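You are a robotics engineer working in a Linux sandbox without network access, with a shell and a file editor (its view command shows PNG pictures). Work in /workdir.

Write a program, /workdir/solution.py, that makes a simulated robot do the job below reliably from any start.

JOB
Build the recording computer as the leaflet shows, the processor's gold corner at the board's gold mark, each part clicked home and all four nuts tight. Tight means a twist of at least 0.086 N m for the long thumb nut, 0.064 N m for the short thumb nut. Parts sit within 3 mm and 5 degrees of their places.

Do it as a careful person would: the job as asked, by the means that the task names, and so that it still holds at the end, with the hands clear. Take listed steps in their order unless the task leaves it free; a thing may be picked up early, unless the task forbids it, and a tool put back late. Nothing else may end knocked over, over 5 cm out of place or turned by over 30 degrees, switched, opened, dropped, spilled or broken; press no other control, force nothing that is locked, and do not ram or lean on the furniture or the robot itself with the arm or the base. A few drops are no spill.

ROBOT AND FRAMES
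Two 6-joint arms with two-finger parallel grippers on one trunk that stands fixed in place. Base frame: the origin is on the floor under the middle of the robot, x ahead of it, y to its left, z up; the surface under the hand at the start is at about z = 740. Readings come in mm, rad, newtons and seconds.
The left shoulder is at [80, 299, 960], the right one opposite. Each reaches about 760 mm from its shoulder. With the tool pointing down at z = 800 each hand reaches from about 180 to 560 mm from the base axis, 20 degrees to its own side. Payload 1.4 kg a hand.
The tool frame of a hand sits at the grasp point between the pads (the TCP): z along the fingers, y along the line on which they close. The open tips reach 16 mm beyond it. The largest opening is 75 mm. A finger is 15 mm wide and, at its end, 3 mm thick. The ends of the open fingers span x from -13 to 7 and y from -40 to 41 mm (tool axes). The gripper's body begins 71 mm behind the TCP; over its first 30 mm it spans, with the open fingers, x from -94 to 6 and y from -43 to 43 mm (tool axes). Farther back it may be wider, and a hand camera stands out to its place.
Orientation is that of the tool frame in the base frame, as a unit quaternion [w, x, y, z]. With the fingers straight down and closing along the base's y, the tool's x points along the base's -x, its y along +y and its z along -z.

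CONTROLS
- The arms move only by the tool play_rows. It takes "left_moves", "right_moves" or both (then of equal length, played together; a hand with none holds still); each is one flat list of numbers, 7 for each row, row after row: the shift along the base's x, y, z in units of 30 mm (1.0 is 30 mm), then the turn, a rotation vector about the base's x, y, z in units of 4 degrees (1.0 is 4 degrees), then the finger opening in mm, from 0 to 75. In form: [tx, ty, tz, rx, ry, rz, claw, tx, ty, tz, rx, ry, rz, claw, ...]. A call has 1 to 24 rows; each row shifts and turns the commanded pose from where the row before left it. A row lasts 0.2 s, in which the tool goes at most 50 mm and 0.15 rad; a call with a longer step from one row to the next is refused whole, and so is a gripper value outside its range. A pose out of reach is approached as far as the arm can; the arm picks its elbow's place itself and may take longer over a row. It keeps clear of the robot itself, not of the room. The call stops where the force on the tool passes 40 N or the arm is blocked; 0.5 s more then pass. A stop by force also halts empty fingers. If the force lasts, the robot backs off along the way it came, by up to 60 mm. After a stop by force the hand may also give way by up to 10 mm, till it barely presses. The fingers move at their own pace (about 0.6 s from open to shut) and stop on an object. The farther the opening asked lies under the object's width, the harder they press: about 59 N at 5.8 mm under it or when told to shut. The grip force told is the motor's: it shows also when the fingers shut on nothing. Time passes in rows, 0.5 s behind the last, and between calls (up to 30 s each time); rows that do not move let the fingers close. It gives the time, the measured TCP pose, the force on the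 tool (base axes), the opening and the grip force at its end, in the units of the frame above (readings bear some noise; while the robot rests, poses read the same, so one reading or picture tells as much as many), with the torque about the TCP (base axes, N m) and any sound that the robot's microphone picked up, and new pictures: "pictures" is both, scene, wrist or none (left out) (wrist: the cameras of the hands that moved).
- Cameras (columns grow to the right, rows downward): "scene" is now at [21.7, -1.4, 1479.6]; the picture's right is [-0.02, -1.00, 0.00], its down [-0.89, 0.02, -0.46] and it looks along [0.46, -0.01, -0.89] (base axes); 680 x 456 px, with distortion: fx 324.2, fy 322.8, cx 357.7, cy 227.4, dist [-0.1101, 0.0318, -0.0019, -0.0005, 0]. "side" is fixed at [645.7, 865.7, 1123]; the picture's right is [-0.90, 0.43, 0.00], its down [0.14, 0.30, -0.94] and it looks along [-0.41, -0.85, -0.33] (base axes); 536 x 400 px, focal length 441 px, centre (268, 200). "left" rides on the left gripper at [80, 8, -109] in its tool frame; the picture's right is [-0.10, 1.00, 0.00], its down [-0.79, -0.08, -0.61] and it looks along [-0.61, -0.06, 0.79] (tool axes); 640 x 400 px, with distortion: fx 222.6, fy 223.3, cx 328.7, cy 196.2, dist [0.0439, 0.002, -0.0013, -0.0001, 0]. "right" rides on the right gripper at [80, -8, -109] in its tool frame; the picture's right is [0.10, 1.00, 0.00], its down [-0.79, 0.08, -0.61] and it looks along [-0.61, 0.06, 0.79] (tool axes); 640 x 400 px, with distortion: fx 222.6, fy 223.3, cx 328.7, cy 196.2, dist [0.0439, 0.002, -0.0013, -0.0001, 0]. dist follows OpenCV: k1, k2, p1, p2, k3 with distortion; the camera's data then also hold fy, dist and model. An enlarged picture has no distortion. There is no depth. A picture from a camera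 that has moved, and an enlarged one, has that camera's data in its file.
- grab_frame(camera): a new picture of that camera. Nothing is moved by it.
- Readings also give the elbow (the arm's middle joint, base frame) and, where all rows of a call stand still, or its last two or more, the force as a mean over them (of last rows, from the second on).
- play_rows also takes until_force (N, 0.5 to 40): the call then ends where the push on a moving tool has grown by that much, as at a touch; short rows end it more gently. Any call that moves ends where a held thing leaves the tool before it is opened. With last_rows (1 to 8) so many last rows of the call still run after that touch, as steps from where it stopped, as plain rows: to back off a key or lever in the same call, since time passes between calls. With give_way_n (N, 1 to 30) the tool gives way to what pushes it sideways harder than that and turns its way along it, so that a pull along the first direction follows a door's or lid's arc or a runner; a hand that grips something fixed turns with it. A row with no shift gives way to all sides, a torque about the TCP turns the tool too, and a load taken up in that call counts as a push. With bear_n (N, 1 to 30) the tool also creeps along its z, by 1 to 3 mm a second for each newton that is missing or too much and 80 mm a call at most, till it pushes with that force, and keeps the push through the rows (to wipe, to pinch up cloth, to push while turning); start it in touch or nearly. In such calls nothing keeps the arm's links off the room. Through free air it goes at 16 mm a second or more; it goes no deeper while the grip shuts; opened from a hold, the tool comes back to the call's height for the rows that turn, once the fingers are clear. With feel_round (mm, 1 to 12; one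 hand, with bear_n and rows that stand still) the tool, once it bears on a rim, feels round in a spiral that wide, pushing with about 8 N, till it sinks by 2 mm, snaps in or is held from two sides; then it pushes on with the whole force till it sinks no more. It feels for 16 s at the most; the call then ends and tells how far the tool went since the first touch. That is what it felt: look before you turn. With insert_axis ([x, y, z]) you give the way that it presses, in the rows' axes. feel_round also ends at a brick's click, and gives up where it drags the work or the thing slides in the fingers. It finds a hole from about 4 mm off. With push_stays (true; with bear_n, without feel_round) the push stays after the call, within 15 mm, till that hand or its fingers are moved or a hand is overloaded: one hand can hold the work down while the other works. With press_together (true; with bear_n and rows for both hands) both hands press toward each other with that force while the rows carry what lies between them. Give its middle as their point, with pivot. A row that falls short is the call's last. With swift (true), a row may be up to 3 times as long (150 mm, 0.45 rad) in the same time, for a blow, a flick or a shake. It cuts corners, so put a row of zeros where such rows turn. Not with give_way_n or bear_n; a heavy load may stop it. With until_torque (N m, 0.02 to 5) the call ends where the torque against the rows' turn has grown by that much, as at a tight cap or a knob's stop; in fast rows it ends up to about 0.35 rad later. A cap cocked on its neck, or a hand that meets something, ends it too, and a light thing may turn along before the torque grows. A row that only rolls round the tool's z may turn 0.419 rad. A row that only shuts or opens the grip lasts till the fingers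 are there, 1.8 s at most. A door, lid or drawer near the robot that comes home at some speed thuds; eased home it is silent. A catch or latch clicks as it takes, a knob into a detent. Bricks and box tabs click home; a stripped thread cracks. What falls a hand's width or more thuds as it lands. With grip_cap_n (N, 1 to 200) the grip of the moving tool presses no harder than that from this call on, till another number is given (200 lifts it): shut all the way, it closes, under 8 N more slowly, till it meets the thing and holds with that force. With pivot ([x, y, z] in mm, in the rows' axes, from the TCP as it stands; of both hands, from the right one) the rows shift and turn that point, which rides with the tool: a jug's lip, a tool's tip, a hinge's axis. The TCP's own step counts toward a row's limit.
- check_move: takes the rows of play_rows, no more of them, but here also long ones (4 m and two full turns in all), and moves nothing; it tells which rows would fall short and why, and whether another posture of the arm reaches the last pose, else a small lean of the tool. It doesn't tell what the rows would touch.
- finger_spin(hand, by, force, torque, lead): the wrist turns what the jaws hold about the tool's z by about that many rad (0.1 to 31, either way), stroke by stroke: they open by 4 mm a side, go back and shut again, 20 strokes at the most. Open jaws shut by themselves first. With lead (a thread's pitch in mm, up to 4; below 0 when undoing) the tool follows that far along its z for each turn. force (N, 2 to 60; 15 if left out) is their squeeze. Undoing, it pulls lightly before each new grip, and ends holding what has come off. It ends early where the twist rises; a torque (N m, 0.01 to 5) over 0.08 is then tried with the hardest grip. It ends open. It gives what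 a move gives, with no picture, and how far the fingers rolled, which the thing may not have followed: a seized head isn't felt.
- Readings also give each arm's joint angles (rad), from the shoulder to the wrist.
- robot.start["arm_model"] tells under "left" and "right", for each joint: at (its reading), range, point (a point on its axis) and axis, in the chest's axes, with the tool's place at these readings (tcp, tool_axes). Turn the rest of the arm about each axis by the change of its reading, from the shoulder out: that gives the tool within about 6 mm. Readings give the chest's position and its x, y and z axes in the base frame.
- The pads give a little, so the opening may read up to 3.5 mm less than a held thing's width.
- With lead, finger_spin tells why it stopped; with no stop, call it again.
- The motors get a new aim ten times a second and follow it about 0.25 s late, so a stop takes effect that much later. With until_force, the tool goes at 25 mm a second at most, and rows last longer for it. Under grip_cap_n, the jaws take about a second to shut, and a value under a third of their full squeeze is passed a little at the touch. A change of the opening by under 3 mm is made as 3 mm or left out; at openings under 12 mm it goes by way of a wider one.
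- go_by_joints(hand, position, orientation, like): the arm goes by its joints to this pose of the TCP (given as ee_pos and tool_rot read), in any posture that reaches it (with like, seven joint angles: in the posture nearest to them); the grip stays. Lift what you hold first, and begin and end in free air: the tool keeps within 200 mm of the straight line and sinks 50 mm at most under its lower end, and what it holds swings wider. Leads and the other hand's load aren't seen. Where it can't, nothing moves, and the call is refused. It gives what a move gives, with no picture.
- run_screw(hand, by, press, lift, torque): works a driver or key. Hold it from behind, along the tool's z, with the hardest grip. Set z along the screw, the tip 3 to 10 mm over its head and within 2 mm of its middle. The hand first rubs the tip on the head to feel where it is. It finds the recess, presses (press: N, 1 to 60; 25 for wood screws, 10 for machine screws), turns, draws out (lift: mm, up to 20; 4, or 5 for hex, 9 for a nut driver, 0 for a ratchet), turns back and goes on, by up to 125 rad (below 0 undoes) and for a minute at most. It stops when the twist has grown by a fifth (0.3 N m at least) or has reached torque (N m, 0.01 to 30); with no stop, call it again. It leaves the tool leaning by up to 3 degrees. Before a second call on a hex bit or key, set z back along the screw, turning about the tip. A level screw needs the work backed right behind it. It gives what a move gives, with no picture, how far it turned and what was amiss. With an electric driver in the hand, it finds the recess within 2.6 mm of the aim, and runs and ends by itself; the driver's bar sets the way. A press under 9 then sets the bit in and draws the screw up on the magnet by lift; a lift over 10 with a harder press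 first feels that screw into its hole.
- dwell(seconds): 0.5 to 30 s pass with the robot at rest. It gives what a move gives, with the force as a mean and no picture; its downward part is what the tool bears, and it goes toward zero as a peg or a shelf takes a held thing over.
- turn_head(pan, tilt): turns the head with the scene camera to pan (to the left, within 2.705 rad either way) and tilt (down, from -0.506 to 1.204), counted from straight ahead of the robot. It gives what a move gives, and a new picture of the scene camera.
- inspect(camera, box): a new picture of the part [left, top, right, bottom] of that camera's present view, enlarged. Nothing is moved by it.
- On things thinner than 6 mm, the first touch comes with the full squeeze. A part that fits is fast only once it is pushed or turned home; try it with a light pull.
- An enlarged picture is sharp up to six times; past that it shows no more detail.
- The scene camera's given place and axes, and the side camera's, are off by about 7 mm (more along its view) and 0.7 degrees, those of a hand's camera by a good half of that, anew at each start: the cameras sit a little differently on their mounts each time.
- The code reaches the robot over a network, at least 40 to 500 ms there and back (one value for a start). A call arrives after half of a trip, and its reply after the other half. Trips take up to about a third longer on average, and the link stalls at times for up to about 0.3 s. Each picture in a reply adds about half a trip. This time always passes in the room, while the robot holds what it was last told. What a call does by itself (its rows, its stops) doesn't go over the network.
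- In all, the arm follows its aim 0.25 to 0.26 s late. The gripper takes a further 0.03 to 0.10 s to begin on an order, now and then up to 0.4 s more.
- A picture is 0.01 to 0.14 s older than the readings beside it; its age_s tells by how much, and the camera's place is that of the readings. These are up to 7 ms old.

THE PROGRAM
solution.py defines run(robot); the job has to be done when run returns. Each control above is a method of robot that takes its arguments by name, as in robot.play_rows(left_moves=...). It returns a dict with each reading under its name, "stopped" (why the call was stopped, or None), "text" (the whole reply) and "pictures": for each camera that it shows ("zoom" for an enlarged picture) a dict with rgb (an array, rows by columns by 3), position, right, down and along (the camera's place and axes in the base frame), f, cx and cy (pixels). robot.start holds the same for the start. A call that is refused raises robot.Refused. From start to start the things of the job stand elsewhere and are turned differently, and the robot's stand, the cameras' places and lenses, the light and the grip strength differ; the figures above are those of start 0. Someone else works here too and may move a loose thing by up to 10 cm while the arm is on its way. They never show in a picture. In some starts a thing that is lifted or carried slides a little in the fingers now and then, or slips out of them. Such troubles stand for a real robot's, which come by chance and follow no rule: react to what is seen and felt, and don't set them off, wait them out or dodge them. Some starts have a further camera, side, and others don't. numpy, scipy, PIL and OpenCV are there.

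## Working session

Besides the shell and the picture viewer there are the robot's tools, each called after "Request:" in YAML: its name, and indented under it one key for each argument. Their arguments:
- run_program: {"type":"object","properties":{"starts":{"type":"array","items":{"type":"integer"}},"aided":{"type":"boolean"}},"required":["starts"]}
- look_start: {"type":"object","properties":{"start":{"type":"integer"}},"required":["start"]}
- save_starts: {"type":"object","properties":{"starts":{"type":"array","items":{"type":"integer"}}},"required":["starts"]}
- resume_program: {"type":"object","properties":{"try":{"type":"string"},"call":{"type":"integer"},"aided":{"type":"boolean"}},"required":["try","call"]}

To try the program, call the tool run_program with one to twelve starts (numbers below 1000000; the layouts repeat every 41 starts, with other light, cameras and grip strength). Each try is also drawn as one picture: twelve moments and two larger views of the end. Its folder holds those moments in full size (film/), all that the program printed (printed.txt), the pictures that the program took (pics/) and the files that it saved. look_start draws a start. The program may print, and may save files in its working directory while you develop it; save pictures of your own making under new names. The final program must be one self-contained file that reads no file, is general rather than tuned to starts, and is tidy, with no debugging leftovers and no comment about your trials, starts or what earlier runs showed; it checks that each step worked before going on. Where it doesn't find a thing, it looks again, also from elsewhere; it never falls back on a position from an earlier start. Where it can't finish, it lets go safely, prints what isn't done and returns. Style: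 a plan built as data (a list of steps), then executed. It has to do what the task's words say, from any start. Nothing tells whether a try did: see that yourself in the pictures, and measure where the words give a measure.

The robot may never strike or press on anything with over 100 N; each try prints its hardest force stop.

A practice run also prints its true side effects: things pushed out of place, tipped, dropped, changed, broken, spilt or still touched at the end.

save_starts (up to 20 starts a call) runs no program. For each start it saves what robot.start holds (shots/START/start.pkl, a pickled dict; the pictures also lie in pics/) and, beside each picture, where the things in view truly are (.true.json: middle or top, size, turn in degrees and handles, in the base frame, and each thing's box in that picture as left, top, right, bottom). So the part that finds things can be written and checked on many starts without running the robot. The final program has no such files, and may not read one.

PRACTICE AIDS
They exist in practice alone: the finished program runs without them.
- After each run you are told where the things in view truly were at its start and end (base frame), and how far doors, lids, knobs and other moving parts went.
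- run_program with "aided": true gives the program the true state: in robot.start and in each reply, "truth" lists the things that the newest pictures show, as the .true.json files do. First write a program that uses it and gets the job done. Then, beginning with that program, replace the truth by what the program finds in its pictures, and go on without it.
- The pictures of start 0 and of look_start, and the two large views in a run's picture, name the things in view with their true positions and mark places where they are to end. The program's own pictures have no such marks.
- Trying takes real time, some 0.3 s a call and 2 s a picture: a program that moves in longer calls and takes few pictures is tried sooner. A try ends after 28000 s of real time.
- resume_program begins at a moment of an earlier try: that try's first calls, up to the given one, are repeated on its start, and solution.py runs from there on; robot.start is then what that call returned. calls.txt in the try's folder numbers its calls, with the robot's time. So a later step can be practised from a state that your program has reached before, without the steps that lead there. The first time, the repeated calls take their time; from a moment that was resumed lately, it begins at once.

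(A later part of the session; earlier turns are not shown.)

```bash
cd /workdir && cat src/e_arm.py
```

```text
from d_finding import *


# ---------------------------------------------------------------- kinematics

UPPER_ARM, FOREARM, ELBOW_BEND, WRIST = 264.0, 252.24, 0.2402, 74.0
WRIST_TO_TOOL = np.array([44.0, 0.0, 166.3])
LOWEST = np.array([-2.583, -1.535, 0.035, -1.535, 0.035, -2.059])
HIGHEST = np.array([3.019, 2.059, 3.054, 1.535, 3.106, 2.059])
GIVE = rad([0.14, 0.14, 0.27, 3.7, 3.7, 3.7])       # how far a joint yields to 1 N m
PLAY = rad(0.12)                                    # half the backlash of a joint
TRAIL = np.r_[rad([3] * 3), [20] * 3]               # the most that a command is corrected


def joint_places(side, q):
    """Shoulder, elbow and the two wrist points."""
    angles = np.array([q[1], q[1] + q[2] - ELBOW_BEND, q[1] + q[2] + q[3]])
    lengths = np.array([UPPER_ARM, FOREARM, WRIST])
    out, up = (np.r_[0, np.cumsum(lengths * part(angles))] for part in (np.sin, np.cos))
    return np.c_[60 + (20 + out) * np.cos(q[0]), side * ((20 + out) * np.sin(q[0]) - 300), 960 + up]


def tool_pose(side, q):
    T = turn(Z * side * q[0]) @ turn(Y * (q[1] + q[2] + q[3])) @ turn(X * side * (q[4] - PI / 2)) @ turn(Z * side * q[5])
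    return at(T, joint_places(side, q)[3] + T[:3, :3] @ WRIST_TO_TOOL)


def joints_for(side, T):
    """The joint angles for tool poses, and the room (rad) that is left to the nearest limit; negative if out of reach."""
    x, y, z = np.moveaxis(T[..., :3, 3] - T[..., :3, :3] @ WRIST_TO_TOOL - (60, -300 * side, 960), -1, 0)
    yaw = np.arctan2(y, x)
    c, s = np.cos(yaw)[..., None], np.sin(yaw)[..., None]
    ahead, aside = c * T[..., 0, :3] + s * T[..., 1, :3], c * T[..., 1, :3] - s * T[..., 0, :3]
    pitch = np.arctan2(ahead[..., 2], T[..., 2, 2]) % (2 * PI)
    out, up = np.hypot(x, y) - 20 - WRIST * np.sin(pitch), z - WRIST * np.cos(pitch)
    cosine = (out * out + up * up - UPPER_ARM ** 2 - FOREARM ** 2) / (2 * UPPER_ARM * FOREARM)
    bend = np.arccos(np.clip(cosine, -1, 1))
    lift = np.arctan2(out, up) - np.arctan2(FOREARM * np.sin(bend), UPPER_ARM + FOREARM * np.cos(bend))
    q = np.stack([side * yaw, lift, bend + ELBOW_BEND, pitch - lift - bend - ELBOW_BEND,
                  PI / 2 - side * np.arcsin(np.clip(aside[..., 2], -1, 1)), side * np.arctan2(aside[..., 0], aside[..., 1])], -1)
    return q, np.minimum(room_of(q), 5 * (0.995 - cosine))


def room_of(q):
    """How far joint angles are from the limits and from the wrist's singular poses."""
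    return np.minimum(np.minimum(q - LOWEST, HIGHEST - q).min(-1), 1.2 - abs(q[..., 4] - PI / 2))


def gravity(side, q):
    """The torque (N m) of the arm's own weight at each joint."""
    places, T = joint_places(side, q), tool_pose(side, q)
    centres = np.vstack([(places[:3] + places[1:]) / 2, places[3], apply(T, (-42, 0, -95))])
    weights = 0.00981 * np.array([1.47, 0.98, 0.47, 0.4, 0.9])
    pitch = np.array([-side * np.sin(q[0]), np.cos(q[0]), 0])
    hinges = [pitch, pitch, pitch, side * np.cross(pitch, unit(places[3] - places[2])), side * T[:3, 2]]
    levers = [weights[k:] @ (centres[k:] - places[min(k, 3)]) for k in range(5)]
    return np.r_[0, (np.cross(levers, -Z) * hinges).sum(1)]


class Calibration:
    """A Kalman filter on how the true pose of a tool differs from the pose that is read.

    Its state holds six values each for the arm's base, the joints' offsets, their sag, the tool,
    and a rest in each joint that is forgotten as the arm moves on.
    """
    MEAN = np.r_[np.zeros(12), rad([0, 0.03, 0.08, 0.5, 0.7, 0.5]), np.zeros(12)]
    SPREAD = np.r_[rad([1] * 3), [9] * 3, rad([2.5] * 6), rad([0.01, 0.03, 0.06, 0.3, 0.3, 0.1]),
                   rad([0.5] * 3), [1.5] * 3, rad([0.12] * 6)]

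    def __init__(self, side, q):
        self.side = side
        self.q = q
        self.heading = np.zeros(6)
        self.state = self.MEAN.copy()
        self.cover = np.diag(self.SPREAD ** 2)

    def slip(self, q, state):
        """True joint angles less those read."""
        offset, sag, _, rest = state[6:].reshape(4, 6)
        load = gravity(self.side, q)
        lean = np.tanh(load / 0.08)
        return offset + sag * load + PLAY * (lean - (1 - abs(lean)) * self.heading) + rest

    def true_pose(self, state=None, q=None):
        """The true pose of the tool when these joint angles are read."""
        state, q = self.state if state is None else state, self.q if q is None else q
        middle = tool_pose(self.side, q + self.slip(q, state))
        return nudged(np.eye(4), state[:6]) @ middle @ nudged(np.eye(4), state[18:24])

    def bare_joints(self, T):
        return joints_for(self.side, inv(nudged(np.eye(4), self.state[:6])) @ T @ inv(nudged(np.eye(4), self.state[18:24])))

    def joints(self, T):
        """The joint angles that are read when the tool truly is at T."""
        q = self.bare_joints(T)[0]
        return q - self.slip(q, self.state)

    def room(self, T):
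        """The room that the joints have left when the tool truly is at these poses."""
        bare = self.bare_joints(T)[0]
        q = bare - self.state[6:12] - self.state[12:18] * (0, 8, 5.5, 0, 0, 0)
        wrist = T[..., :3, 3] - T[..., :3, :3] @ WRIST_TO_TOOL
        bend = np.minimum(q[..., 2], bare[..., 2]) - ELBOW_BEND
        return np.minimum(np.minimum(room_of(q), 0.7 * (bend - 0.15)), (wrist[..., 0] - 100) / 400)

    def moved(self, q):
        change, self.q = q - self.q, q
        self.heading = np.clip(self.heading + change / PLAY, -1, 1)
        keep = np.r_[np.ones(24), np.full(6, np.exp(-norm(change) / 0.8 - min(5 * norm(change), 0.02)))]
        self.state *= keep
        self.cover = self.cover * np.outer(keep, keep) + np.diag((1 - keep ** 2) * self.SPREAD ** 2)

    def slopes(self, state, mount):
        here = self.true_pose(state) @ mount
        steps = np.diag(1e-3 * self.SPREAD)
        return np.array([step_to(here, self.true_pose(state + step) @ mount) for step in steps]).T / steps.diagonal()

    def observe(self, mount, seen, cover):
        """Takes in where a point of the hand was seen; False if that is too unlikely."""
        state = self.state
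        for _ in range(2):
            J = self.slopes(state, mount)
            miss = step_to(self.true_pose(state) @ mount, seen) + J @ (state - self.state)
            total = J @ self.cover @ J.T + cover
            gain = np.linalg.solve(total, J @ self.cover).T
            state = self.state + gain @ miss
        if miss @ np.linalg.solve(total, miss) > 150:
            return False
        self.state, self.cover = state, self.cover - gain @ total @ gain.T
        return True


# ---------------------------------------------------------------- an arm

def between(A, B, mm, angle):
    """Poses on the straight way from A to B, in steps no longer than given."""
    step = step_to(A, B)
    count = max(1, math.ceil(norm(step[3:]) / mm), math.ceil(norm(step[:3]) / angle))
    return [nudged(A, step * k / count) for k in range(1, count + 1)]


class Arm:
    """One arm, moved and read in true poses."""

    def __init__(self, rig, hand):
        self.rig = rig
        self.hand = hand
        self.side = HANDS[hand]
        self.command = self.reading
        self.trail = np.zeros(6)
        self.opening = 75.0
        self.lens = rig.lenses[hand]
        self.mount = inv(self.reading) @ self.lens.pose
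        self.calibration = Calibration(self.side, joints_for(self.side, self.reading)[0])
        self.held = None
        self.hold = None            # the held thing's pose in the tool's frame
        self.grasped = None         # the hold as it was taken, how far (mm) that may be off, and the opening then

    def read(self, name):
        return np.array(self.rig.readings[f"{self.hand}_{name}"], float)

    @property
    def reading(self):
        return at(turn(Rotation.from_quat(np.roll(self.read("tool_rot"), -1)).as_rotvec()), self.read("ee_pos"))

    @property
    def width(self):
        return float(self.read("grip_width"))

    @property
    def pose(self):
        return self.calibration.true_pose()

    def bodies(self, T, opening=None):
        """The hand and the forearm with the tool at a pose."""
        opening = max(self.opening, self.width) if opening is None else opening
        _, elbow, wrist, _ = joint_places(self.side, self.calibration.bare_joints(T)[0])
        return hand_bodies(T, opening) + [(FOREARM_SHAPE, at(swing(Z, elbow - wrist), wrist))]

    def update(self):
        self.calibration.moved(joints_for(self.side, self.reading)[0])
        if self.held:
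            self.held.pose = self.pose @ self.hold

    def play(self, commands, opening=None, **options):
        """Plays one row for each commanded pose. Gives the last reply."""
        self.opening = self.opening if opening is None else float(np.clip(opening, 0, 75))
        commands = [T for A, B in zip([self.command] + commands, commands) for T in between(A, B, 48, 0.147)]
        for first in range(0, len(commands), 24):
            rows = []
            for T in commands[first:first + 24]:
                step, self.command = step_to(self.command, T), T
                rows += [*step[3:] / 30, *step[:3] / rad(4), self.opening]
            reply = self.rig.call("play_rows", **{self.hand + "_moves": [float(v) for v in rows]}, **options)
            if reply["stopped"]:
                self.command = self.reading
                break
        return reply

    def command_for(self, T, force):
        """The command under which the tool truly is at a pose while its fingertips push with a force."""
        q = self.calibration.joints(T)
        if np.any(force):
            tips = np.array([apply(tool_pose(self.side, q + step), 12 * Z) for step in 1e-3 * np.eye(7, 6)])
            q = q + GIVE * ((tips[:6] - tips[6]) @ force)
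        return nudged(tool_pose(self.side, q), self.trail)

    def follow(self, poses, opening=None, force=0, **options):
        """Goes through true poses, a row for each."""
        return self.play([self.command_for(T, force) for T in poses], opening, **options)

    def go(self, T, pace=12.0, opening=None, **options):
        """Goes straight to a pose at so many mm a row."""
        return self.follow(between(self.pose, T, pace, pace / 250), opening, **options)

    def settle(self, T, mm):
        """Corrects the command until the tool rests within about so many mm of a pose."""
        for count in range(9):
            miss = step_to(self.pose, T)
            if max(norm(miss[3:] * (1, 1, 0.6)), 70 * norm(miss[:3])) < mm + 0.05 * count:
                break
            self.trail = np.clip(self.trail + 0.6 * miss, -TRAIL, TRAIL)
            self.follow([T])

    def feel(self, radius):
        """Lets the robot feel round for a hole below, and eases the push afterwards."""
        up = self.reading[:3, :3] @ self.pose[2, :3]
        reply = self.play([self.command] * 2, bear_n=9, feel_round=radius, insert_axis=(-up).tolist())
        LOG("  felt", [l for l in reply["text"].splitlines() if "touch" in l or "feel" in l], self.read("force"))
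        if not reply["stopped"]:
            reply = self.play([shift(*k * up) @ self.command for k in range(1, 9)], until_force=2)
            LOG("  eased", reply["stopped"], self.read("force"))
        self.command, self.trail = self.reading, np.zeros(6)

    def grip(self, opening, force=200):
        return self.play([self.command], opening, grip_cap_n=force)

    def has_hold(self):
        """Whether the held thing is still between the pads."""
        return abs(self.width - self.grasped[2]) < max(1.5, 0.1 * self.grasped[2]) and self.width > 0.2 * self.grasped[2]

    def picture(self, box, tool=None):
        """An enlarged picture by the hand's camera, with the tool at its own pose unless one is given."""
        shot, tool = self.rig.inspect(self.hand, box), self.pose if tool is None else tool
        return Picture(shot["rgb"], shot["f"], (shot["cx"], shot["cy"]), tool @ self.mount, finger_bodies(tool, self.width))

    def close_up(self, points, tool=None):
        tool = self.pose if tool is None else tool
        return self.picture(self.lens.box(apply(inv(tool @ self.mount), points), 4), tool)

    def find_mount(self):
        """Finds the camera's place on the hand from the outline of the fingers."""
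        views = []
        for opening in (40, 75):
            self.grip(opening)
            picture = self.picture(self.lens.box(apply(inv(self.mount), [(0, -52, 0), (0, 52, 0)]), 0))
            picture.pose, picture.screens = self.mount, []
            views.append((finger_outline(self.width), picture))
        tries = []
        for x, y in itertools.product((-8, -4, 0, 4, 8), (-6, -2, 2, 6)):
            T, total = shift(x, y), 0.0
            for reaches, (shape, picture) in zip(((3, 1.5), (1.5,), (1.5,)), views + views[:1]):
                T, share, _ = fit(shape, T, [picture], [], spread(0.4, 5), reaches, np.eye(4))
                total += share
            tries.append((total, T))
        total, T = max(tries, key=lambda entry: entry[0])
        prior, guess = spread(0.25, 5), np.eye(4)
        for shape, picture in views:
            T, share, prior = fit(shape, T, [picture], [], prior, (0.8, 0.5), guess)
            guess = T
        self.mount = inv(T) @ self.mount
        return share


class Lens:
    """Where points fall in the plain view of a camera."""

    def __init__(self, shot):
        self.pose = camera_pose(shot)
        self.size = np.array(shot["rgb"].shape[1::-1])
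        self.matrix = np.array([[shot["f"], 0, shot["cx"]], [0, shot.get("fy", shot["f"]), shot["cy"]], [0, 0, 1]])
        self.dist = np.array(shot.get("dist", np.zeros(5)), float)

    def pixels(self, points):
        """Pixels of points that are given in the camera's own frame."""
        points = np.array(points, float)
        points[:, 2] = np.maximum(points[:, 2], norm(points[:, :2], axis=1) / 1.8 + 1)
        return cv2.projectPoints(points, np.zeros(3), np.zeros(3), self.matrix, self.dist)[0][:, 0]

    def box(self, points, margin):
        """The smallest box, shaped like the whole view, that shows these points."""
        pixels = np.clip(self.pixels(points), 0, self.size)
        half = self.size * np.clip(((np.ptp(pixels, axis=0) + 2 * margin) / self.size).max(), 1 / 6, 1) / 2
        middle = np.clip((pixels.min(0) + pixels.max(0)) / 2, half, self.size - half)
        return [int(round(v)) for v in np.r_[middle - half, middle + half]]


class Rig:
    """The robot's controls, its newest readings and its two arms."""

    def __init__(self, robot):
        self.robot = robot
        self.readings = {key: value for key, value in robot.start.items() if key != "pictures"}
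        self.lenses = {name: Lens(shot) for name, shot in robot.start["pictures"].items()}
        self.arms = [Arm(self, hand) for hand in HANDS]
        self.sounds = ""

    def ask(self, control, **arguments):
        try:
            reply = getattr(self.robot, control)(**arguments)
        except self.robot.Refused as refusal:
            raise Trouble(f"{control} was refused: {refusal}") from refusal
        self.sounds += "".join(line for line in reply["text"].splitlines() if line.startswith("heard"))
        return reply

    def call(self, control, **arguments):
        reply = self.ask(control, **arguments)
        self.readings.update({key: value for key, value in reply.items() if key != "pictures"})
        for arm in self.arms:
            arm.update()
        return reply

    def inspect(self, camera, box):
        return self.ask("inspect", camera=camera, box=box)["pictures"]["zoom"]
```

```bash
cd /workdir && cat src/h_skills.py src/i_job.py
```

```text
from g_planning import *

CALIBRATION_VIEWS = [(0.5, 0, (330, 330, 950)), (-0.5, 0.3, (420, 400, 930)), (1.2, 0, (360, 200, 930)), (0.5, 0, (330, 330, 950))]
SEARCH_SPOTS = [(175, y) for y in (-330, -150, -500, 330, 500, 100)] + list(itertools.product((380, 590), (-400, 400, 0)))
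PITCH = 0.7         # mm that a nut sinks in a turn
FIRM = 27.0         # N with which a part is pushed till it clicks
GENTLE = 9.0        # N with which a part without a catch is pushed down


# ---------------------------------------------------------------- what the hands can do

class Worker:
    """Moves, takes, seats and tightens, and checks each of these."""

    def __init__(self, robot, kinds):
        self.rig = Rig(robot)
        self.bench = Bench(self.rig, kinds)
        self.spoiled = []           # arms and tool poses with which something went wrong in the present step
        self.attempt = None         # the arm and tool pose that are being tried

    # moving

    @staticmethod
    def parking(arm):
        return downward(-0.3 * arm.side, 0, (200, -560 * arm.side, 1000))

    def other(self, arm):
        return self.rig.arms[arm is self.rig.arms[0]]

    def check(self, arm, reply, target=None):
        """Makes sure that a move has kept the held thing and has arrived."""
        if arm.held and not arm.has_hold():
            raise Astray(f"the {arm.held.kind.name} has left the hand")
        if target is not None and (reply["stopped"] or np.dot(apart(arm.pose, target), (1, 3)) > 18):
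            raise Trouble(f"the {arm.hand} arm did not get there: {reply['stopped']}")

    def move(self, arm, target, pace=8.0, mm=None):
        """A short, straight move; it ends within so many mm if these are given."""
        self.check(arm, arm.go(target, pace), target)
        if mm:
            arm.settle(target, mm)

    def travel(self, arm, target, opening=None, alone=True):
        """Goes to a pose on a way clear of all things; the other arm makes room first."""
        other = self.other(arm)
        if alone and not other.held:
            self.park(other)
        arm.command, arm.trail = arm.reading, np.zeros(6)
        arm.opening = arm.opening if opening is None else opening
        way = find_way(arm, target, self.bench.bodies(arm.held) + other.bodies(other.pose))
        LOG(" travel", arm.hand, len(way), target[:3, 3], "tilt %.0f" % np.degrees(np.arccos(np.clip(-target[2, 2], -1, 1))))
        self.check(arm, arm.play([tool_pose(arm.side, q) for q in way]), target)

    def park(self, arm):
        if apart(arm.pose, self.parking(arm))[0] > 45:
            self.travel(arm, self.parking(arm), alone=False)

    # looking

    def prepare(self):
        """Clears the head's view, surveys the table and teaches each arm where it truly is."""
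        for arm in self.rig.arms:
            arm.go(self.parking(arm), 36)
        self.bench.survey()
        for arm in self.rig.arms:
            for count, (yaw, tilt, (x, y, z)) in enumerate(CALIBRATION_VIEWS):
                self.travel(arm, downward(yaw * arm.side, tilt, (x, -y * arm.side, z)))
                if not count:
                    arm.find_mount()
                self.bench.look(arm)
        self.search()

    def survey(self):
        for arm in self.rig.arms:
            self.park(arm)
        self.bench.survey()

    def view(self, point):
        """Takes a hand's camera to a point. Gives the arm and its picture."""
        found = viewpoint(self.bench, np.array(point, float))
        if not found:
            return None, None
        self.travel(*found, 75)
        return found[0], self.bench.look(found[0])

    def search(self):
        """Looks with the hands' cameras for the parts that the head has not found."""
        for spot in SEARCH_SPOTS:
            picture = self.bench.missing() and self.view((*spot, TABLE))[1]
            if picture:
                self.bench.things += Finder(picture, self.bench.bodies(), self.bench.ghosts).parts(self.bench.missing())
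                SHOT(picture, self.bench.bodies(), "search")

    def sight(self, arm, thing, mm):
        """Finds a resting thing precisely with a hand's camera, and gives its pose."""
        picture = self.bench.look(arm)
        if not self.bench.sight(arm, thing, mm):
            found = self.bench.seek(picture, thing)
            trouble = Trouble if found and norm(found.middle - thing.middle) < 15 else Astray
            raise trouble(f"the {thing.kind.name} is not as it was seen")
        return thing.pose

    # taking and putting

    def take(self, thing, stance, grasp, planner):
        """Takes a thing, from its rest or from the other hand, with the tool at a pose in the thing's frame."""
        arm, giver, pose = stance.arm, self.bench.holder(), thing.pose
        self.attempt = arm, stance.tool
        self.travel(arm, stance.away(1.5 * HOVER if giver else HOVER) @ pose @ grasp, opening_for(stance.grasp, 6 if giver else 4))
        for mm, doubt in ((14, 5), (0, 1.5)):
            pose = self.bench.sight_held(arm, giver, pose, doubt) if giver else self.sight(arm, thing, doubt)
            actual = Stance(arm, stance.grasp, pose, grasp @ inv(stance.grasp.pose))
            if not giver and (arm.calibration.room(actual.tool) < 0 or np.isinf(planner.tightness(actual, least=-1))):
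                raise Trouble(f"the {thing.kind.name} needs another grasp")
            self.move(arm, stance.away(mm) @ actual.tool, 6, 0.7 + mm / 20)
        arm.grip(0)
        LOG(" grip", arm.hand, arm.width, stance.grasp.width, "F", arm.read("force"), ST(pose @ grasp, arm.pose))
        if not -3.8 < arm.width - stance.grasp.width < 1.5:
            self.let_go(arm, opening_for(stance.grasp), stance.away(HOVER))
            raise Astray(f"the {thing.kind.name} was not caught")
        centred = shift(z=-12) @ inv(grasp)
        arm.hold = shift(z=12) @ nudged(centred, step_to(centred, shift(z=-12) @ inv(arm.pose) @ pose) * (0, 1, 0, 1, 0, 1))
        arm.held, arm.grasped = thing, (arm.hold, 1.0 if giver or thing.rest.mm > 2 else 0.15, arm.width)
        if giver:
            self.let_go(giver, min(giver.width + 12, 75), shift(*-1.5 * HOVER * giver.pose[:3, 2]))
            self.park(giver)
        else:
            self.move(arm, stance.away(HOVER) @ arm.pose)
        self.check(arm, None)
        self.bench.check_hold(arm, [arm.close_up(thing.surround(8))])

    def let_go(self, arm, opening, retreat):
        """Opens the fingers and makes a move away."""
        arm.held = None
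        arm.grip(opening)
        self.move(arm, retreat @ arm.pose)

    def put_down(self, arm, place):
        """Sets the held thing down on the table, turned as in a pose."""
        thing = arm.held
        place = shift(z=TABLE - apply(place, thing.kind.shape.wire)[:, 2].min()) @ place
        self.attempt = arm, place @ inv(arm.hold)
        self.travel(arm, shift(z=HOVER) @ place @ inv(arm.hold))
        self.bench.look(arm)
        self.bench.check_hold(arm, [arm.close_up(thing.surround(8))])
        self.move(arm, shift(z=4) @ place @ inv(arm.hold), 8, 1.0)
        self.check(arm, arm.go(shift(z=-0.5) @ place @ inv(arm.hold), 1.5, until_force=12))
        self.let_go(arm, min(arm.width + 9, 75), shift(z=HOVER))
        thing.eye = thing.middle + Z
        thing.rest = min((rest for rest in thing.kind.rests if rest.height == 0), key=lambda rest: place[2, :3] @ rest.down,
                         default=thing.rest)
        thing.pose = thing.settled()

    def lay_aside(self, arm):
        """Puts the held thing down wherever that can be done."""
        thing = arm.held
        obstacles = self.bench.bodies(thing) + SURROUNDINGS
        for tilt, yaw, spot in itertools.product((0, 0.3, 0.6), (0, 0.8, -0.8), free_spots(self.bench, thing)):
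            place = downward(yaw, tilt, (*spot, 0)) @ arm.hold
            place = shift(z=TABLE - apply(place, thing.kind.shape.wire)[:, 2].min()) @ place
            tool = place @ inv(arm.hold)
            if arm.calibration.room(tool) > 0.1 and clearance(arm.bodies(tool, 75), obstacles, 1) > 0:
                return self.put_down(arm, place)
        raise Trouble(f"there is no room for the {thing.kind.name}")

    def choose(self, step):
        """The part for a step, its planner and the stances by which it gets to its seat."""
        holder, seat = self.bench.holder(), self.bench.frame.pose @ step.seat
        things = [holder.held] if holder else [t for t in self.bench.things if t.kind is step.kind and t.seat is None]
        if not things:
            self.search()
            raise (Astray if step.kind in self.bench.missing() else Trouble)(f"no {step.kind.name} was in sight")
        best = np.inf, None
        for thing in sorted(things, key=lambda thing: norm(thing.middle - seat[:3, 3])):
            planner = Planner(self.bench, thing, seat, step.rise, self.spoiled)
            cost, stances = planner.route(holder) if best[0] > 2.5 else (np.inf, None)
            best = (cost, (thing, planner, stances)) if cost < best[0] else best
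        LOG("route %.1f" % best[0], best[1] and [s.arm.hand[0] + "a" * s.in_air + "%.0f" % np.degrees(np.arccos(np.clip(-s.tool[2, 2], -1, 1))) for s in best[1][2]])
        if best[1]:
            return best[1]
        if holder:
            self.lay_aside(holder)
        else:
            arm, _ = self.view(things[0].middle)
            if arm:
                self.sight(arm, things[0], 5)
        raise Trouble(f"the {step.kind.name} cannot be brought to its place as it lies")

    def fetch(self, step):
        """Gets the part for a step into the hand that will seat it. Gives that arm and the part's pose in the frame."""
        thing, planner, stances = self.choose(step)
        frame, planned = self.bench.frame.pose, thing.pose
        for take, put in zip(stances[::2], stances[1::2]):
            grasp = inv(planned) @ take.tool
            if take.arm.held is not thing:
                self.take(thing, take, grasp, planner)
            planned = put.tool @ inv(grasp)
            self.attempt = put.arm, put.tool
            if put is stances[-1]:
                return put.arm, inv(frame) @ planned
            if put.in_air:
                self.travel(put.arm, planned @ inv(put.arm.hold))
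            else:
                self.put_down(put.arm, planned)
                thing.pose = planned = put.place
                thing.rest = min((rest for rest in thing.kind.rests if rest.height == 0), key=lambda rest: planned[2, :3] @ rest.down)

    # seating

    def align(self, arm, seat, rise):
        """Brings the held part just over its seat. Gives the seat's pose as that arm sees it."""
        thing = arm.held
        foot = thing.kind.shape.wire
        self.bench.follow_frame()
        self.travel(arm, shift(z=rise + HOVER) @ self.bench.frame.pose @ seat @ inv(arm.hold))
        for _ in range(5):
            pictures, frame = self.bench.views(arm, np.vstack([thing.surround(6), thing.surround(2, self.bench.frame.pose @ seat)]))
            self.bench.check_hold(arm, pictures)
            target = shift(z=rise + 3) @ frame @ seat
            miss = norm((apply(thing.pose, foot) - apply(target, foot)) * (1, 1, 0.4), axis=1).max()
            LOG("  miss %.2f" % miss, ST(target, thing.pose))
            if arm.calibration.room(target @ inv(arm.hold)) < 0:
                raise Trouble(f"the {thing.kind.name} has turned in the hand")
            if miss > 2.5:
                self.move(arm, target @ inv(arm.hold), 6, 0.8)
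            else:
                arm.settle(target @ inv(arm.hold), 0.5)
                break
        return frame @ seat

    def lower(self, arm, goal, step):
        """Lowers the held part into its seat, feeling round where it meets a rim; True if it got down."""
        level = goal @ inv(arm.hold)
        for feel in (False, True):
            if feel:
                arm.feel(3)
            self.check(arm, arm.go(shift(z=-1.5) @ level, 2, until_force=12))
            height = arm.pose[2, 3] - level[2, 3]
            LOG(" lower", feel, "h %.1f" % height, "F", arm.read("force"), ST(level, arm.pose), self.rig.sounds)
            if height < (3.5 if step.clicks else min(0.4 * (step.rise - step.thread), 3.5)):
                return True
        return False

    def press(self, arm, goal, most):
        """Pushes the held part straight down ever harder, till it clicks or so many newtons bear on it."""
        level, force = goal @ inv(arm.hold), np.zeros(3)
        level = shift(z=max(arm.pose[2, 3] - level[2, 3] - 1, 0)) @ level
        for _ in range(16):
            felt, clicked = arm.read("force"), "snap" in self.rig.sounds
            force += np.r_[0.5 * (felt - np.clip(felt, -3, 3))[:2], -3.5]
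            reply = arm.follow([level], force=force)
            LOG("  press", force, arm.read("force"), ST(goal @ inv(arm.hold), arm.pose), self.rig.sounds, reply["stopped"])
            if clicked or reply["stopped"] or min(felt[2], arm.read("force")[2]) > most:
                break
        level = shift(z=0.5) @ goal @ inv(arm.hold) if "snap" in self.rig.sounds else level
        self.check(arm, arm.play([arm.command_for(level, force * share * (not reply["stopped"])) for share in (0.7, 0.4, 0.15, 0)]))

    def fit(self, step):
        """Fetches a part and seats it; a nut is only put on its stud."""
        arm, seat = self.fetch(step)
        thing, rested = arm.held, shift(z=step.thread)
        for tries in range(3):
            goal = rested @ self.align(arm, seat, step.rise)
            self.rig.sounds = ""
            down = self.lower(arm, goal, step)
            if down and not step.thread:
                self.press(arm, goal, FIRM if step.clicks else GENTLE)
            if "snap" in self.rig.sounds or down and not step.clicks:
                break
            self.move(arm, shift(z=step.rise + 12) @ goal @ inv(arm.hold), 4)
            arm.grasped = arm.hold, 1.0, arm.grasped[2]
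        else:
            raise Trouble(f"the {thing.kind.name} does not go home")
        self.let_go(arm, min(arm.grasped[2] + 8, 75), shift(z=HOVER))
        thing.seat, thing.pose = rested @ seat, self.bench.frame.pose @ rested @ seat
        self.bench.follow_frame()
        self.confirm(arm, thing, step)

    def confirm(self, arm, thing, step):
        """Checks by eye that a part that has been let go sits in its seat; if not, it counts as loose again."""
        off = self.bench.measure(arm, thing, thing.seat, 1.5, 1.5)
        if off is None:
            self.bench.things.remove(thing)
            raise Astray(f"the {thing.kind.name} is not in its seat")
        lean = np.degrees(np.arccos(min(off[2, 2], 1)))
        if norm(off[:2, 3]) > 2 + step.clicks or off[2, 3] > (3 if step.clicks or step.thread else 1.6) or lean > 4:
            thing.pose, thing.seat, thing.eye = thing.pose @ off, None, thing.middle + Z
            thing.rest = Rest(-Z, thing.pose[2, 3] - TABLE, 2, 2.5)
            raise Trouble(f"the {thing.kind.name} sits askew")

    # screwing

    def stroke(self, arm, poses, axis, squeeze):
        """Turns a nut once through the poses and comes back with open fingers. True if they slipped on it."""
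        arm.grip(0, squeeze)
        if not 15 < arm.width < 21.5:
            self.let_go(arm, 28, shift(z=HOVER))
            raise Astray("the nut is not between the fingers")
        reply = arm.follow(poses[1:])
        twist = arm.read("wrist_torque")[2] + np.cross(arm.pose[:3, 3] - axis, arm.read("force"))[2] / 1000
        reached = int(np.argmin([apart(arm.pose, pose)[1] for pose in poses]))
        LOG("  stroke %.2f" % twist, "F", arm.read("force"), arm.width, ST(poses[reached], arm.pose), self.rig.sounds, reply["stopped"])
        arm.grip(28)
        self.check(arm, arm.follow(poses[reached::-1]), poses[0])
        return twist > 0.005 * squeeze or "left the tool" in str(reply["stopped"])

    def tighten(self, step):
        """Screws a nut down till the fingers slip on it, and checks that it has sunk onto its seat."""
        nut = next((thing for thing in self.bench.things if thing.kind is step.kind and thing.seat is not None
                    and apart(thing.seat, step.seat)[0] < 12), None)
        if not nut:
            self.fit(step)
            return self.tighten(step)
        self.bench.follow_frame()
        frame, seat = self.bench.frame.pose, step.seat
        found = Planner(self.bench, nut, frame @ seat, 0, self.spoiled).stroke()
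        if not found:
            raise Trouble("there is no room to turn the nut")
        (stance, span), height = found, nut.seat[2, 3] - seat[2, 3]
        arm, self.attempt = stance.arm, (stance.arm, stance.tool)
        arc = [inv(frame) @ about((frame @ seat)[:3, 3], turn(Z * -a)) @ stance.tool
               for a in np.linspace(0, span, math.ceil(span / 0.14) + 1)]
        LOG("strokes", arm.hand, round(np.degrees(span)), height)
        self.travel(arm, shift(z=HOVER) @ frame @ arc[0], 28)
        for _ in range(3):
            frame = self.bench.views(arm, nut.surround(15))[1]
            self.move(arm, frame @ arc[0], 6, 1.0)
            arm.trail = np.zeros(6)
            turns, slips = 0.0, []
            while turns < max(height, 0) / PITCH + 2.5 and sum(slips[-3:]) < 2:
                slips.append(self.stroke(arm, [frame @ tool for tool in arc], (frame @ seat)[:3, 3], step.squeeze))
                turns += span / (2 * PI)
            self.move(arm, shift(z=HOVER) @ arm.pose)
            self.bench.follow_frame()
            nut.seat = shift(z=max(height - turns * PITCH, 0) / 2) @ seat
            nut.pose = self.bench.frame.pose @ nut.seat
            off = self.bench.measure(arm, nut, seat, 0.3, (0.2, 0.2, 2.5))
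            if off is None:
                self.bench.things.remove(nut)
                raise Astray("the nut has left its stud")
            if off[2, 3] < 1.2 and (any(slips[-3:]) or height < 1.2):
                nut.seat = seat
                return
            height, nut.seat = off[2, 3], shift(z=off[2, 3]) @ seat
        raise Trouble("the nut does not get tight")

    # coming back from trouble

    def recover(self, trouble):
        """Brings hands and knowledge into a state from which a step can be tried again."""
        self.spoiled += [self.attempt] if self.attempt else []
        self.attempt = None
        for arm in self.rig.arms:
            if arm.held and not arm.has_hold():
                self.bench.things.remove(arm.held)
                arm.held = None
            if not arm.held and arm.opening == 0:
                arm.grip(arm.width + 10)
        if isinstance(trouble, Astray):
            self.survey()
from h_skills import *


# ---------------------------------------------------------------- the plan

@dataclass(eq=False)
class Step:
    name: str
    skill: callable
    kind: Kind
    seat: np.ndarray            # the part's final pose in the frame
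    rise: float                 # mm over its seat at which it first meets something
    clicks: bool = False
    thread: float = 0.0         # mm by which it is screwed down
    squeeze: float = 0.0        # N of the grip that turns it; the fingers slip at about 0.007 N m for each


PLAN = [
    Step("seat the processor", Worker.fit, PROCESSOR, shift(0, 50, 31.1), 3.3),
    Step("seat the heat sink", Worker.fit, HEAT_SINK, shift(0, 50, 36.6), 17),
    *(Step(f"screw on long nut {n}", Worker.tighten, LONG_NUT, shift(x, y, 43.3), 14, thread=4.8, squeeze=30)
      for n, (x, y) in enumerate(STUDS, 1)),
    Step("click in the fan", Worker.fit, FAN, shift(0, 50, 73), 5, True),
    *(Step(f"click in memory stick {n}", Worker.fit, MEMORY, shift(x, y, 26.5), 6, True)
      for n, (x, y) in enumerate(MEMORY_SLOTS, 1)),
    Step("click in the chip cooler", Worker.fit, CHIP_COOLER, shift(82, -82, 26.4), 5, True),
    Step("click in the graphics card", Worker.fit, GRAPHICS, shift(*POSTS[0], 29), 11, True),
    Step("click in the sound card", Worker.fit, SOUND, shift(*POSTS[1], 29), 11, True),
    *(Step(f"screw on short nut {n}", Worker.tighten, SHORT_NUT, shift(x, y, 92), 10, thread=4.8, squeeze=26)
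      for n, (x, y) in enumerate(POSTS, 1)),
    *(Step(f"click in drive {n}", Worker.fit, DRIVE, shift(x, y, 13) @ turn(Z * PI), 20, True)
      for n, (x, y) in enumerate(BAYS, 1)),
]
TRIES = 8
TRIES = 4  # dev


def carry_out(worker, step):
    """Does a step, and tries it again in another way when it goes wrong."""
    worker.spoiled, last = [], None
    for _ in range(TRIES):
        try:
            if last:
                worker.recover(last)
            return step.skill(worker, step)
        except Trouble as trouble:
            LOG("TROUBLE", type(trouble).__name__, trouble)
            last = trouble
    raise last


def withdraw(worker):
    """Puts down what is held and takes the hands clear."""
    for arm in sorted(worker.rig.arms, key=lambda arm: not arm.held):
        try:
            if arm.held and arm.has_hold():
                worker.lay_aside(arm)
            worker.park(arm)
        except Trouble as trouble:
            print(f"The {arm.hand} arm stays where it is: {trouble}.")


def run(robot):
    # final: worker, left = Worker(robot, [step.kind for step in PLAN]), list(PLAN)
    worker, left = RESUME(robot, lambda spy: Worker(spy, [step.kind for step in PLAN]), PLAN)  # dev
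    try:
        if len(left) == len(PLAN) and not worker.bench.frame:  # dev
            worker.prepare()  # dev
        # final: worker.prepare()
        while left:
            MARK((worker, len(left)), left[0].name)
            carry_out(worker, left[0])
            left.pop(0)
    except Trouble as trouble:
        print(f"Given up: {trouble}. Not done: {', '.join(step.name for step in left)}.")
    withdraw(worker)
    if not left:
        print("The computer is built.")
```

```bash
cd /workdir && cat src/f_bench.py
```

```text
from e_arm import *

HEAD = {"pan": 0.03, "tilt": 1.08}
WIDE_VIEW = [80, 0, 560, 300]
SEEN = 0.45         # the share of its edges that has to be found for a thing to count as seen


# ---------------------------------------------------------------- what is known of the table

class Bench:
    """The things on the table and the looks by which they are kept track of. The head's camera sets the world's axes."""

    def __init__(self, rig, kinds):
        self.rig = rig
        self.kinds = kinds
        self.things = []
        self.ghosts = []            # bodies that a close look showed not to be there
        self.head = self.frame = self.rim = self.table_chart = self.board_chart = None

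    def bodies(self, *but):
        return [thing.body for thing in self.things if thing not in but]

    def missing(self):
        return list((Counter(self.kinds) - Counter(thing.kind for thing in self.things)).elements())

    def on_table(self, points, margin):
        """Which points lie among the things that stood on the table, and so surely over it."""
        return (points[:, :2] @ self.rim[:, :2].T + self.rim[:, 2]).max(1) < -margin

    def move_frame(self, pose):
        self.frame.pose = self.board_chart.frame = flat(*pose[:2, 3], yaw_of(pose))
        for thing in self.things:
            if thing.seat is not None:
                thing.pose = self.frame.pose @ thing.seat

    def holder(self):
        return next((arm for arm in self.rig.arms if arm.held), None)

    def head_view(self, points):
        """An enlarged picture of these points by the head's camera."""
        shot = self.rig.inspect("scene", self.rig.lenses["scene"].box(apply(inv(self.head), points), 2))
        screens = [body for arm in self.rig.arms for body in arm.bodies(arm.pose, arm.width)] + [(TRUNK, np.eye(4))]
        return Picture(shot["rgb"], shot["f"], (shot["cx"], shot["cy"]), self.head, screens)

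    def follow_frame(self):
        """Makes sure that the frame lies where it did, or follows it if it has slid."""
        frame = self.frame
        pose, share, _ = fit(FRAME.shape, frame.pose, [self.head_view(frame.surround(0))], self.bodies(frame),
                             spread((0.01, 0.01, 2), (5, 5, 0.02)), (6, 3, 1.5, 1))
        LOG("  frame %.2f" % share, ST(frame.pose, pose))
        if share < 0.6 * SEEN:
            raise Astray("the frame has moved")
        if np.dot(apart(pose, frame.pose), (1, 2.5)) > 0.7:
            self.move_frame(pose)

    def panorama(self):
        """The whole table at the head camera's sharpest."""
        lens = self.rig.lenses["scene"]
        grid = np.array(list(itertools.product(np.arange(150, 781, 30), np.arange(-660, 721, 30), (TABLE, TABLE + 60))))
        pixels = lens.pixels(apply(inv(self.head), grid))
        pixels = pixels[((pixels > 0) & (pixels < lens.size)).all(1)]
        width, height = (math.ceil(v / 6) for v in lens.size)
        tiles = []
        for top in range(int(pixels[:, 1].min()), int(pixels[:, 1].max()) - 8, height - 6):
            columns = pixels[(pixels[:, 1] >= top) & (pixels[:, 1] < top + height), 0]
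            count = math.ceil((np.ptp(columns) - 8) / (width - 8))
            for left in np.linspace(columns.min(), columns.max() - width, count).astype(int).tolist():
                shot = self.rig.inspect("scene", [left, top, left + width, top + height])
                tiles.append(Picture(shot["rgb"], shot["f"], (shot["cx"], shot["cy"]), self.head))
        whole = mosaic(tiles)
        whole.screens = [(TRUNK, np.eye(4))]
        return whole

    def first_view(self):
        """Turns the head to the table, finds the frame and levels the world's axes by it."""
        self.head = camera_pose(self.rig.call("turn_head", **HEAD)["pictures"]["scene"])
        self.rig.call("dwell", seconds=2)
        picture = self.panorama()
        found = Finder(picture, []).find(FRAME)
        if not found:
            raise Trouble("the frame is not to be seen")
        self.frame = Thing(FRAME, flat(*found.pose[:2, 3], yaw_of(found.pose)), Rest(-Z, 8.6, 0.1, 0.2))
        self.head = picture.pose = self.frame.pose @ inv(found.pose) @ self.head
        self.board_chart = Chart([picture], self.frame.pose, pm(122), pm(122), BOARD_TOP, 0.5, 16)
        return picture

    def later_view(self):
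        """Looks again, and finds the frame again."""
        picture = self.panorama()
        found = Finder(picture, []).near(FRAME, self.frame.middle, 200, [self.frame.rest])
        if found and found.score > 0.35:
            self.move_frame(found.pose)
        return picture

    def survey(self):
        """Finds all loose things anew with the head's camera and charts the table."""
        picture = self.later_view() if self.frame else self.first_view()
        fixed = [thing for thing in self.things[1:] if thing.seat is not None or any(arm.held is thing for arm in self.rig.arms)
                 or thing.kind in self.kinds and TRUNK.hides(picture.eye, thing.middle[None])[0]]
        fixed = [self.frame] + fixed
        former, self.things = [thing for thing in self.things if thing not in fixed], list(fixed)
        finder = Finder(picture, self.bodies(), self.ghosts)
        x = max(self.frame.pose[0, 3] + 280, 640)
        foot = finder.find(LEAFLET_FOOT, [np.array([x, 0, TABLE])], 220, 0.3)
        self.things.append(Thing(LEAFLET, foot.pose if foot else flat(x - 40, 0, 0), LEAFLET.rests[0]))
        finder.bodies.append(self.things[-1].body)
        parts = finder.parts(self.missing(), former)
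        self.things += parts + finder.furniture(self.frame, parts, former)
        if self.rim is None:
            feet = [thing.middle[None] for thing in self.things] + [apply(self.frame.pose, FRAME.shape.corners[0] * 0.9)]
            self.rim = ConvexHull(np.vstack(feet)[:, :2]).equations
        self.table_chart = Chart([picture], np.eye(4), (130, 860), (-700, 760), TABLE, 1.0, 36)
        self.table_chart.forget(picture, self.bodies() + picture.screens)
        LOG("survey", [(t.kind.name, round(t.score, 2)) for t in self.things if 0 < t.score < 0.6], "missing", [k.name for k in self.missing()])
        SHOT(picture.cut(np.array([[160, -560, 740], [160, 600, 740], [760, 620, 740], [760, -550, 740]]), 1.0), self.bodies(), "survey")

    def look(self, arm, box=WIDE_VIEW):
        """A picture by a hand's camera; it also tells the arm where it truly is."""
        picture = arm.picture(box)
        J = arm.calibration.slopes(arm.calibration.state, arm.mount @ shift(z=250))[3:]
        doubt = np.sqrt(np.trace(J @ arm.calibration.cover @ J.T))
        for reach in sorted({float(np.clip(3 * doubt, 5, 40)), 40.0}):
            picture.pose = arm.pose @ arm.mount
            count, cover = locate(picture, [self.table_chart, self.board_chart], self.bodies(), reach, 4, 15)
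            before = arm.pose  # dev
            placed = count >= (25 if reach > 12 else 10) and arm.calibration.observe(
                arm.mount, picture.pose, 2 * cover + np.linalg.inv(spread(0.04, 0.15)))
            LOG("  look", arm.hand, round(doubt, 1), round(reach), count, placed, ST(before, arm.pose))
            if placed:
                break
        arm.update()
        picture.pose, picture.screens = arm.pose @ arm.mount, finger_bodies(arm.pose, arm.width)
        return picture

    def sight(self, arm, thing, mm):
        """Fits a resting thing, known to about so many mm, to a close-up; True if it is there."""
        picture = arm.close_up(thing.surround(2 * mm + 4))
        rests = [rest for rest in thing.kind.rests if thing.kind.folds == 0 and (rest.down == thing.rest.down).all()]
        tries = []
        for rest in rests if thing.rest in rests else [thing.rest]:
            way = thing.middle - thing.eye
            other = Thing(thing.kind, shift(*way * (rest.height - thing.rest.height) / way[2]) @ thing.pose, rest)
            prior = other.slack(np.degrees(mm / thing.kind.shape.ball()[1]), mm)
            guess = other.settled() if rest.mm < 2 else other.pose
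            pose, share = recognise([picture], thing.kind.shape, guess, self.bodies(thing), prior)
            tries.append((share - 0.04 * apart(guess, pose)[0] / mm, share, pose, rest))
        _, share, pose, rest = max(tries, key=lambda entry: entry[0])
        LOG("  sight", thing.kind.name, [(round(t[0], 2), round(t[1], 2)) for t in tries], rest.height, ST(thing.pose, pose))
        SHOT(picture, [(thing.kind.shape, pose)], "sight")
        if share > SEEN:
            thing.pose, thing.rest, thing.eye = pose, rest, picture.eye
        return share > SEEN

    def sight_held(self, arm, giver, guess, mm):
        """The pose of the thing in the giver's hand, as the other arm sees it."""
        thing = giver.held
        picture = arm.close_up(thing.surround(2 * mm + 4, guess))
        picture.screens += hand_bodies(guess @ inv(giver.hold), giver.width)
        pose, share = recognise([picture], thing.kind.shape, guess, [], spread_in(arm.pose @ shift(z=30), guess, 0.4 * mm, mm))
        LOG("  sight held %.2f" % share, ST(guess, pose))
        SHOT(picture, [(thing.kind.shape, pose)], "air")
        if share < SEEN:
            raise Trouble(f"the {thing.kind.name} is not to be made out in the other hand")
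        return pose

    def seek(self, picture, thing):
        """Looks for a thing round its last place; it is struck off if it is not found."""
        finder = Finder(picture, self.bodies(thing))
        found = finder.find(thing.kind, [finder.behind(thing.middle)], 45) or finder.find(thing.kind, least=0.55)
        LOG("  seek", thing.kind.name, found and (round(found.score, 2), ST(thing.pose, found.pose)))
        SHOT(picture, [(found or thing).body], "seek")
        if not found:
            self.ghosts.append(thing.body)
        self.things.remove(thing)
        self.things += [found] if found else []
        return found

    def check_hold(self, arm, pictures):
        """Fits the held thing to pictures, as it was taken or as it may have slipped."""
        thing, tool = arm.held, arm.pose
        shape, others = thing.kind.shape, self.bodies(thing)
        taken, doubt, width = arm.grasped
        guess = tool @ taken

        def slack(degrees, mm):
            return spread_in(tool @ shift(z=10), guess, (0.4, degrees, 0.4), (mm, 0.25, mm))

        pose, share, _ = fit(shape, thing.pose, pictures, others, slack(0.7 * doubt, doubt), (1.2, 0.7), guess)
        slipped, better = recognise(pictures, shape, guess, others, slack(4, 3))
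        if better < 1.2 * SEEN:
            slipped, better = max((slipped, better), recognise(pictures, shape, guess, others, slack(12, 7)), key=lambda entry: entry[1])
        LOG("  hold %.2f %.2f" % (share, better), ST(taken, inv(tool) @ pose), ST(taken, inv(tool) @ slipped), "SLIP" if better > share + 0.08 else "")
        if better > share + 0.08:
            pose, share, arm.grasped = slipped, better, (inv(tool) @ slipped, 1.0, width)
        arm.hold = inv(tool) @ pose
        arm.update()
        for picture in pictures: SHOT(picture, [thing.body, self.frame.body], "hold")  # dev
        if share < 0.7 * SEEN:
            raise Trouble(f"the {thing.kind.name} is not to be made out in the hand")

    def views(self, arm, points):
        """Close-ups of a spot on the frame by the hand and the head, and the frame's pose as that hand sees it."""
        wide, close, head = self.look(arm), arm.close_up(points), self.head_view(points)
        pose, share, _ = fit(FRAME.shape, self.frame.pose, [wide, close], self.bodies(self.frame),
                             spread((0.1, 0.1, 0.5), (1, 1, 0.3)), (2, 1, 0.6))
        LOG("  views %.2f" % share, ST(self.frame.pose, pose))
        if share < 0.6 * SEEN:
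            raise Astray("the frame has moved")
        head.pose = pose @ inv(self.frame.pose) @ self.head
        return [close, head], pose

    def measure(self, arm, thing, seat, degrees, mm):
        """The pose, relative to its seat, of a part that has been let go on the frame; None if it is not there."""
        pictures, frame = self.views(arm, thing.surround(10))
        guess = frame @ inv(self.frame.pose) @ thing.pose
        pose, share = recognise(pictures, thing.kind.shape, guess, self.bodies(thing), spread(degrees, mm))
        LOG("  measure %.2f" % share, ST(frame @ seat, pose))
        for picture in pictures: SHOT(picture, [(thing.kind.shape, pose)], "measure")  # dev
        return inv(frame @ seat) @ pose if share > 0.8 * SEEN else None
```

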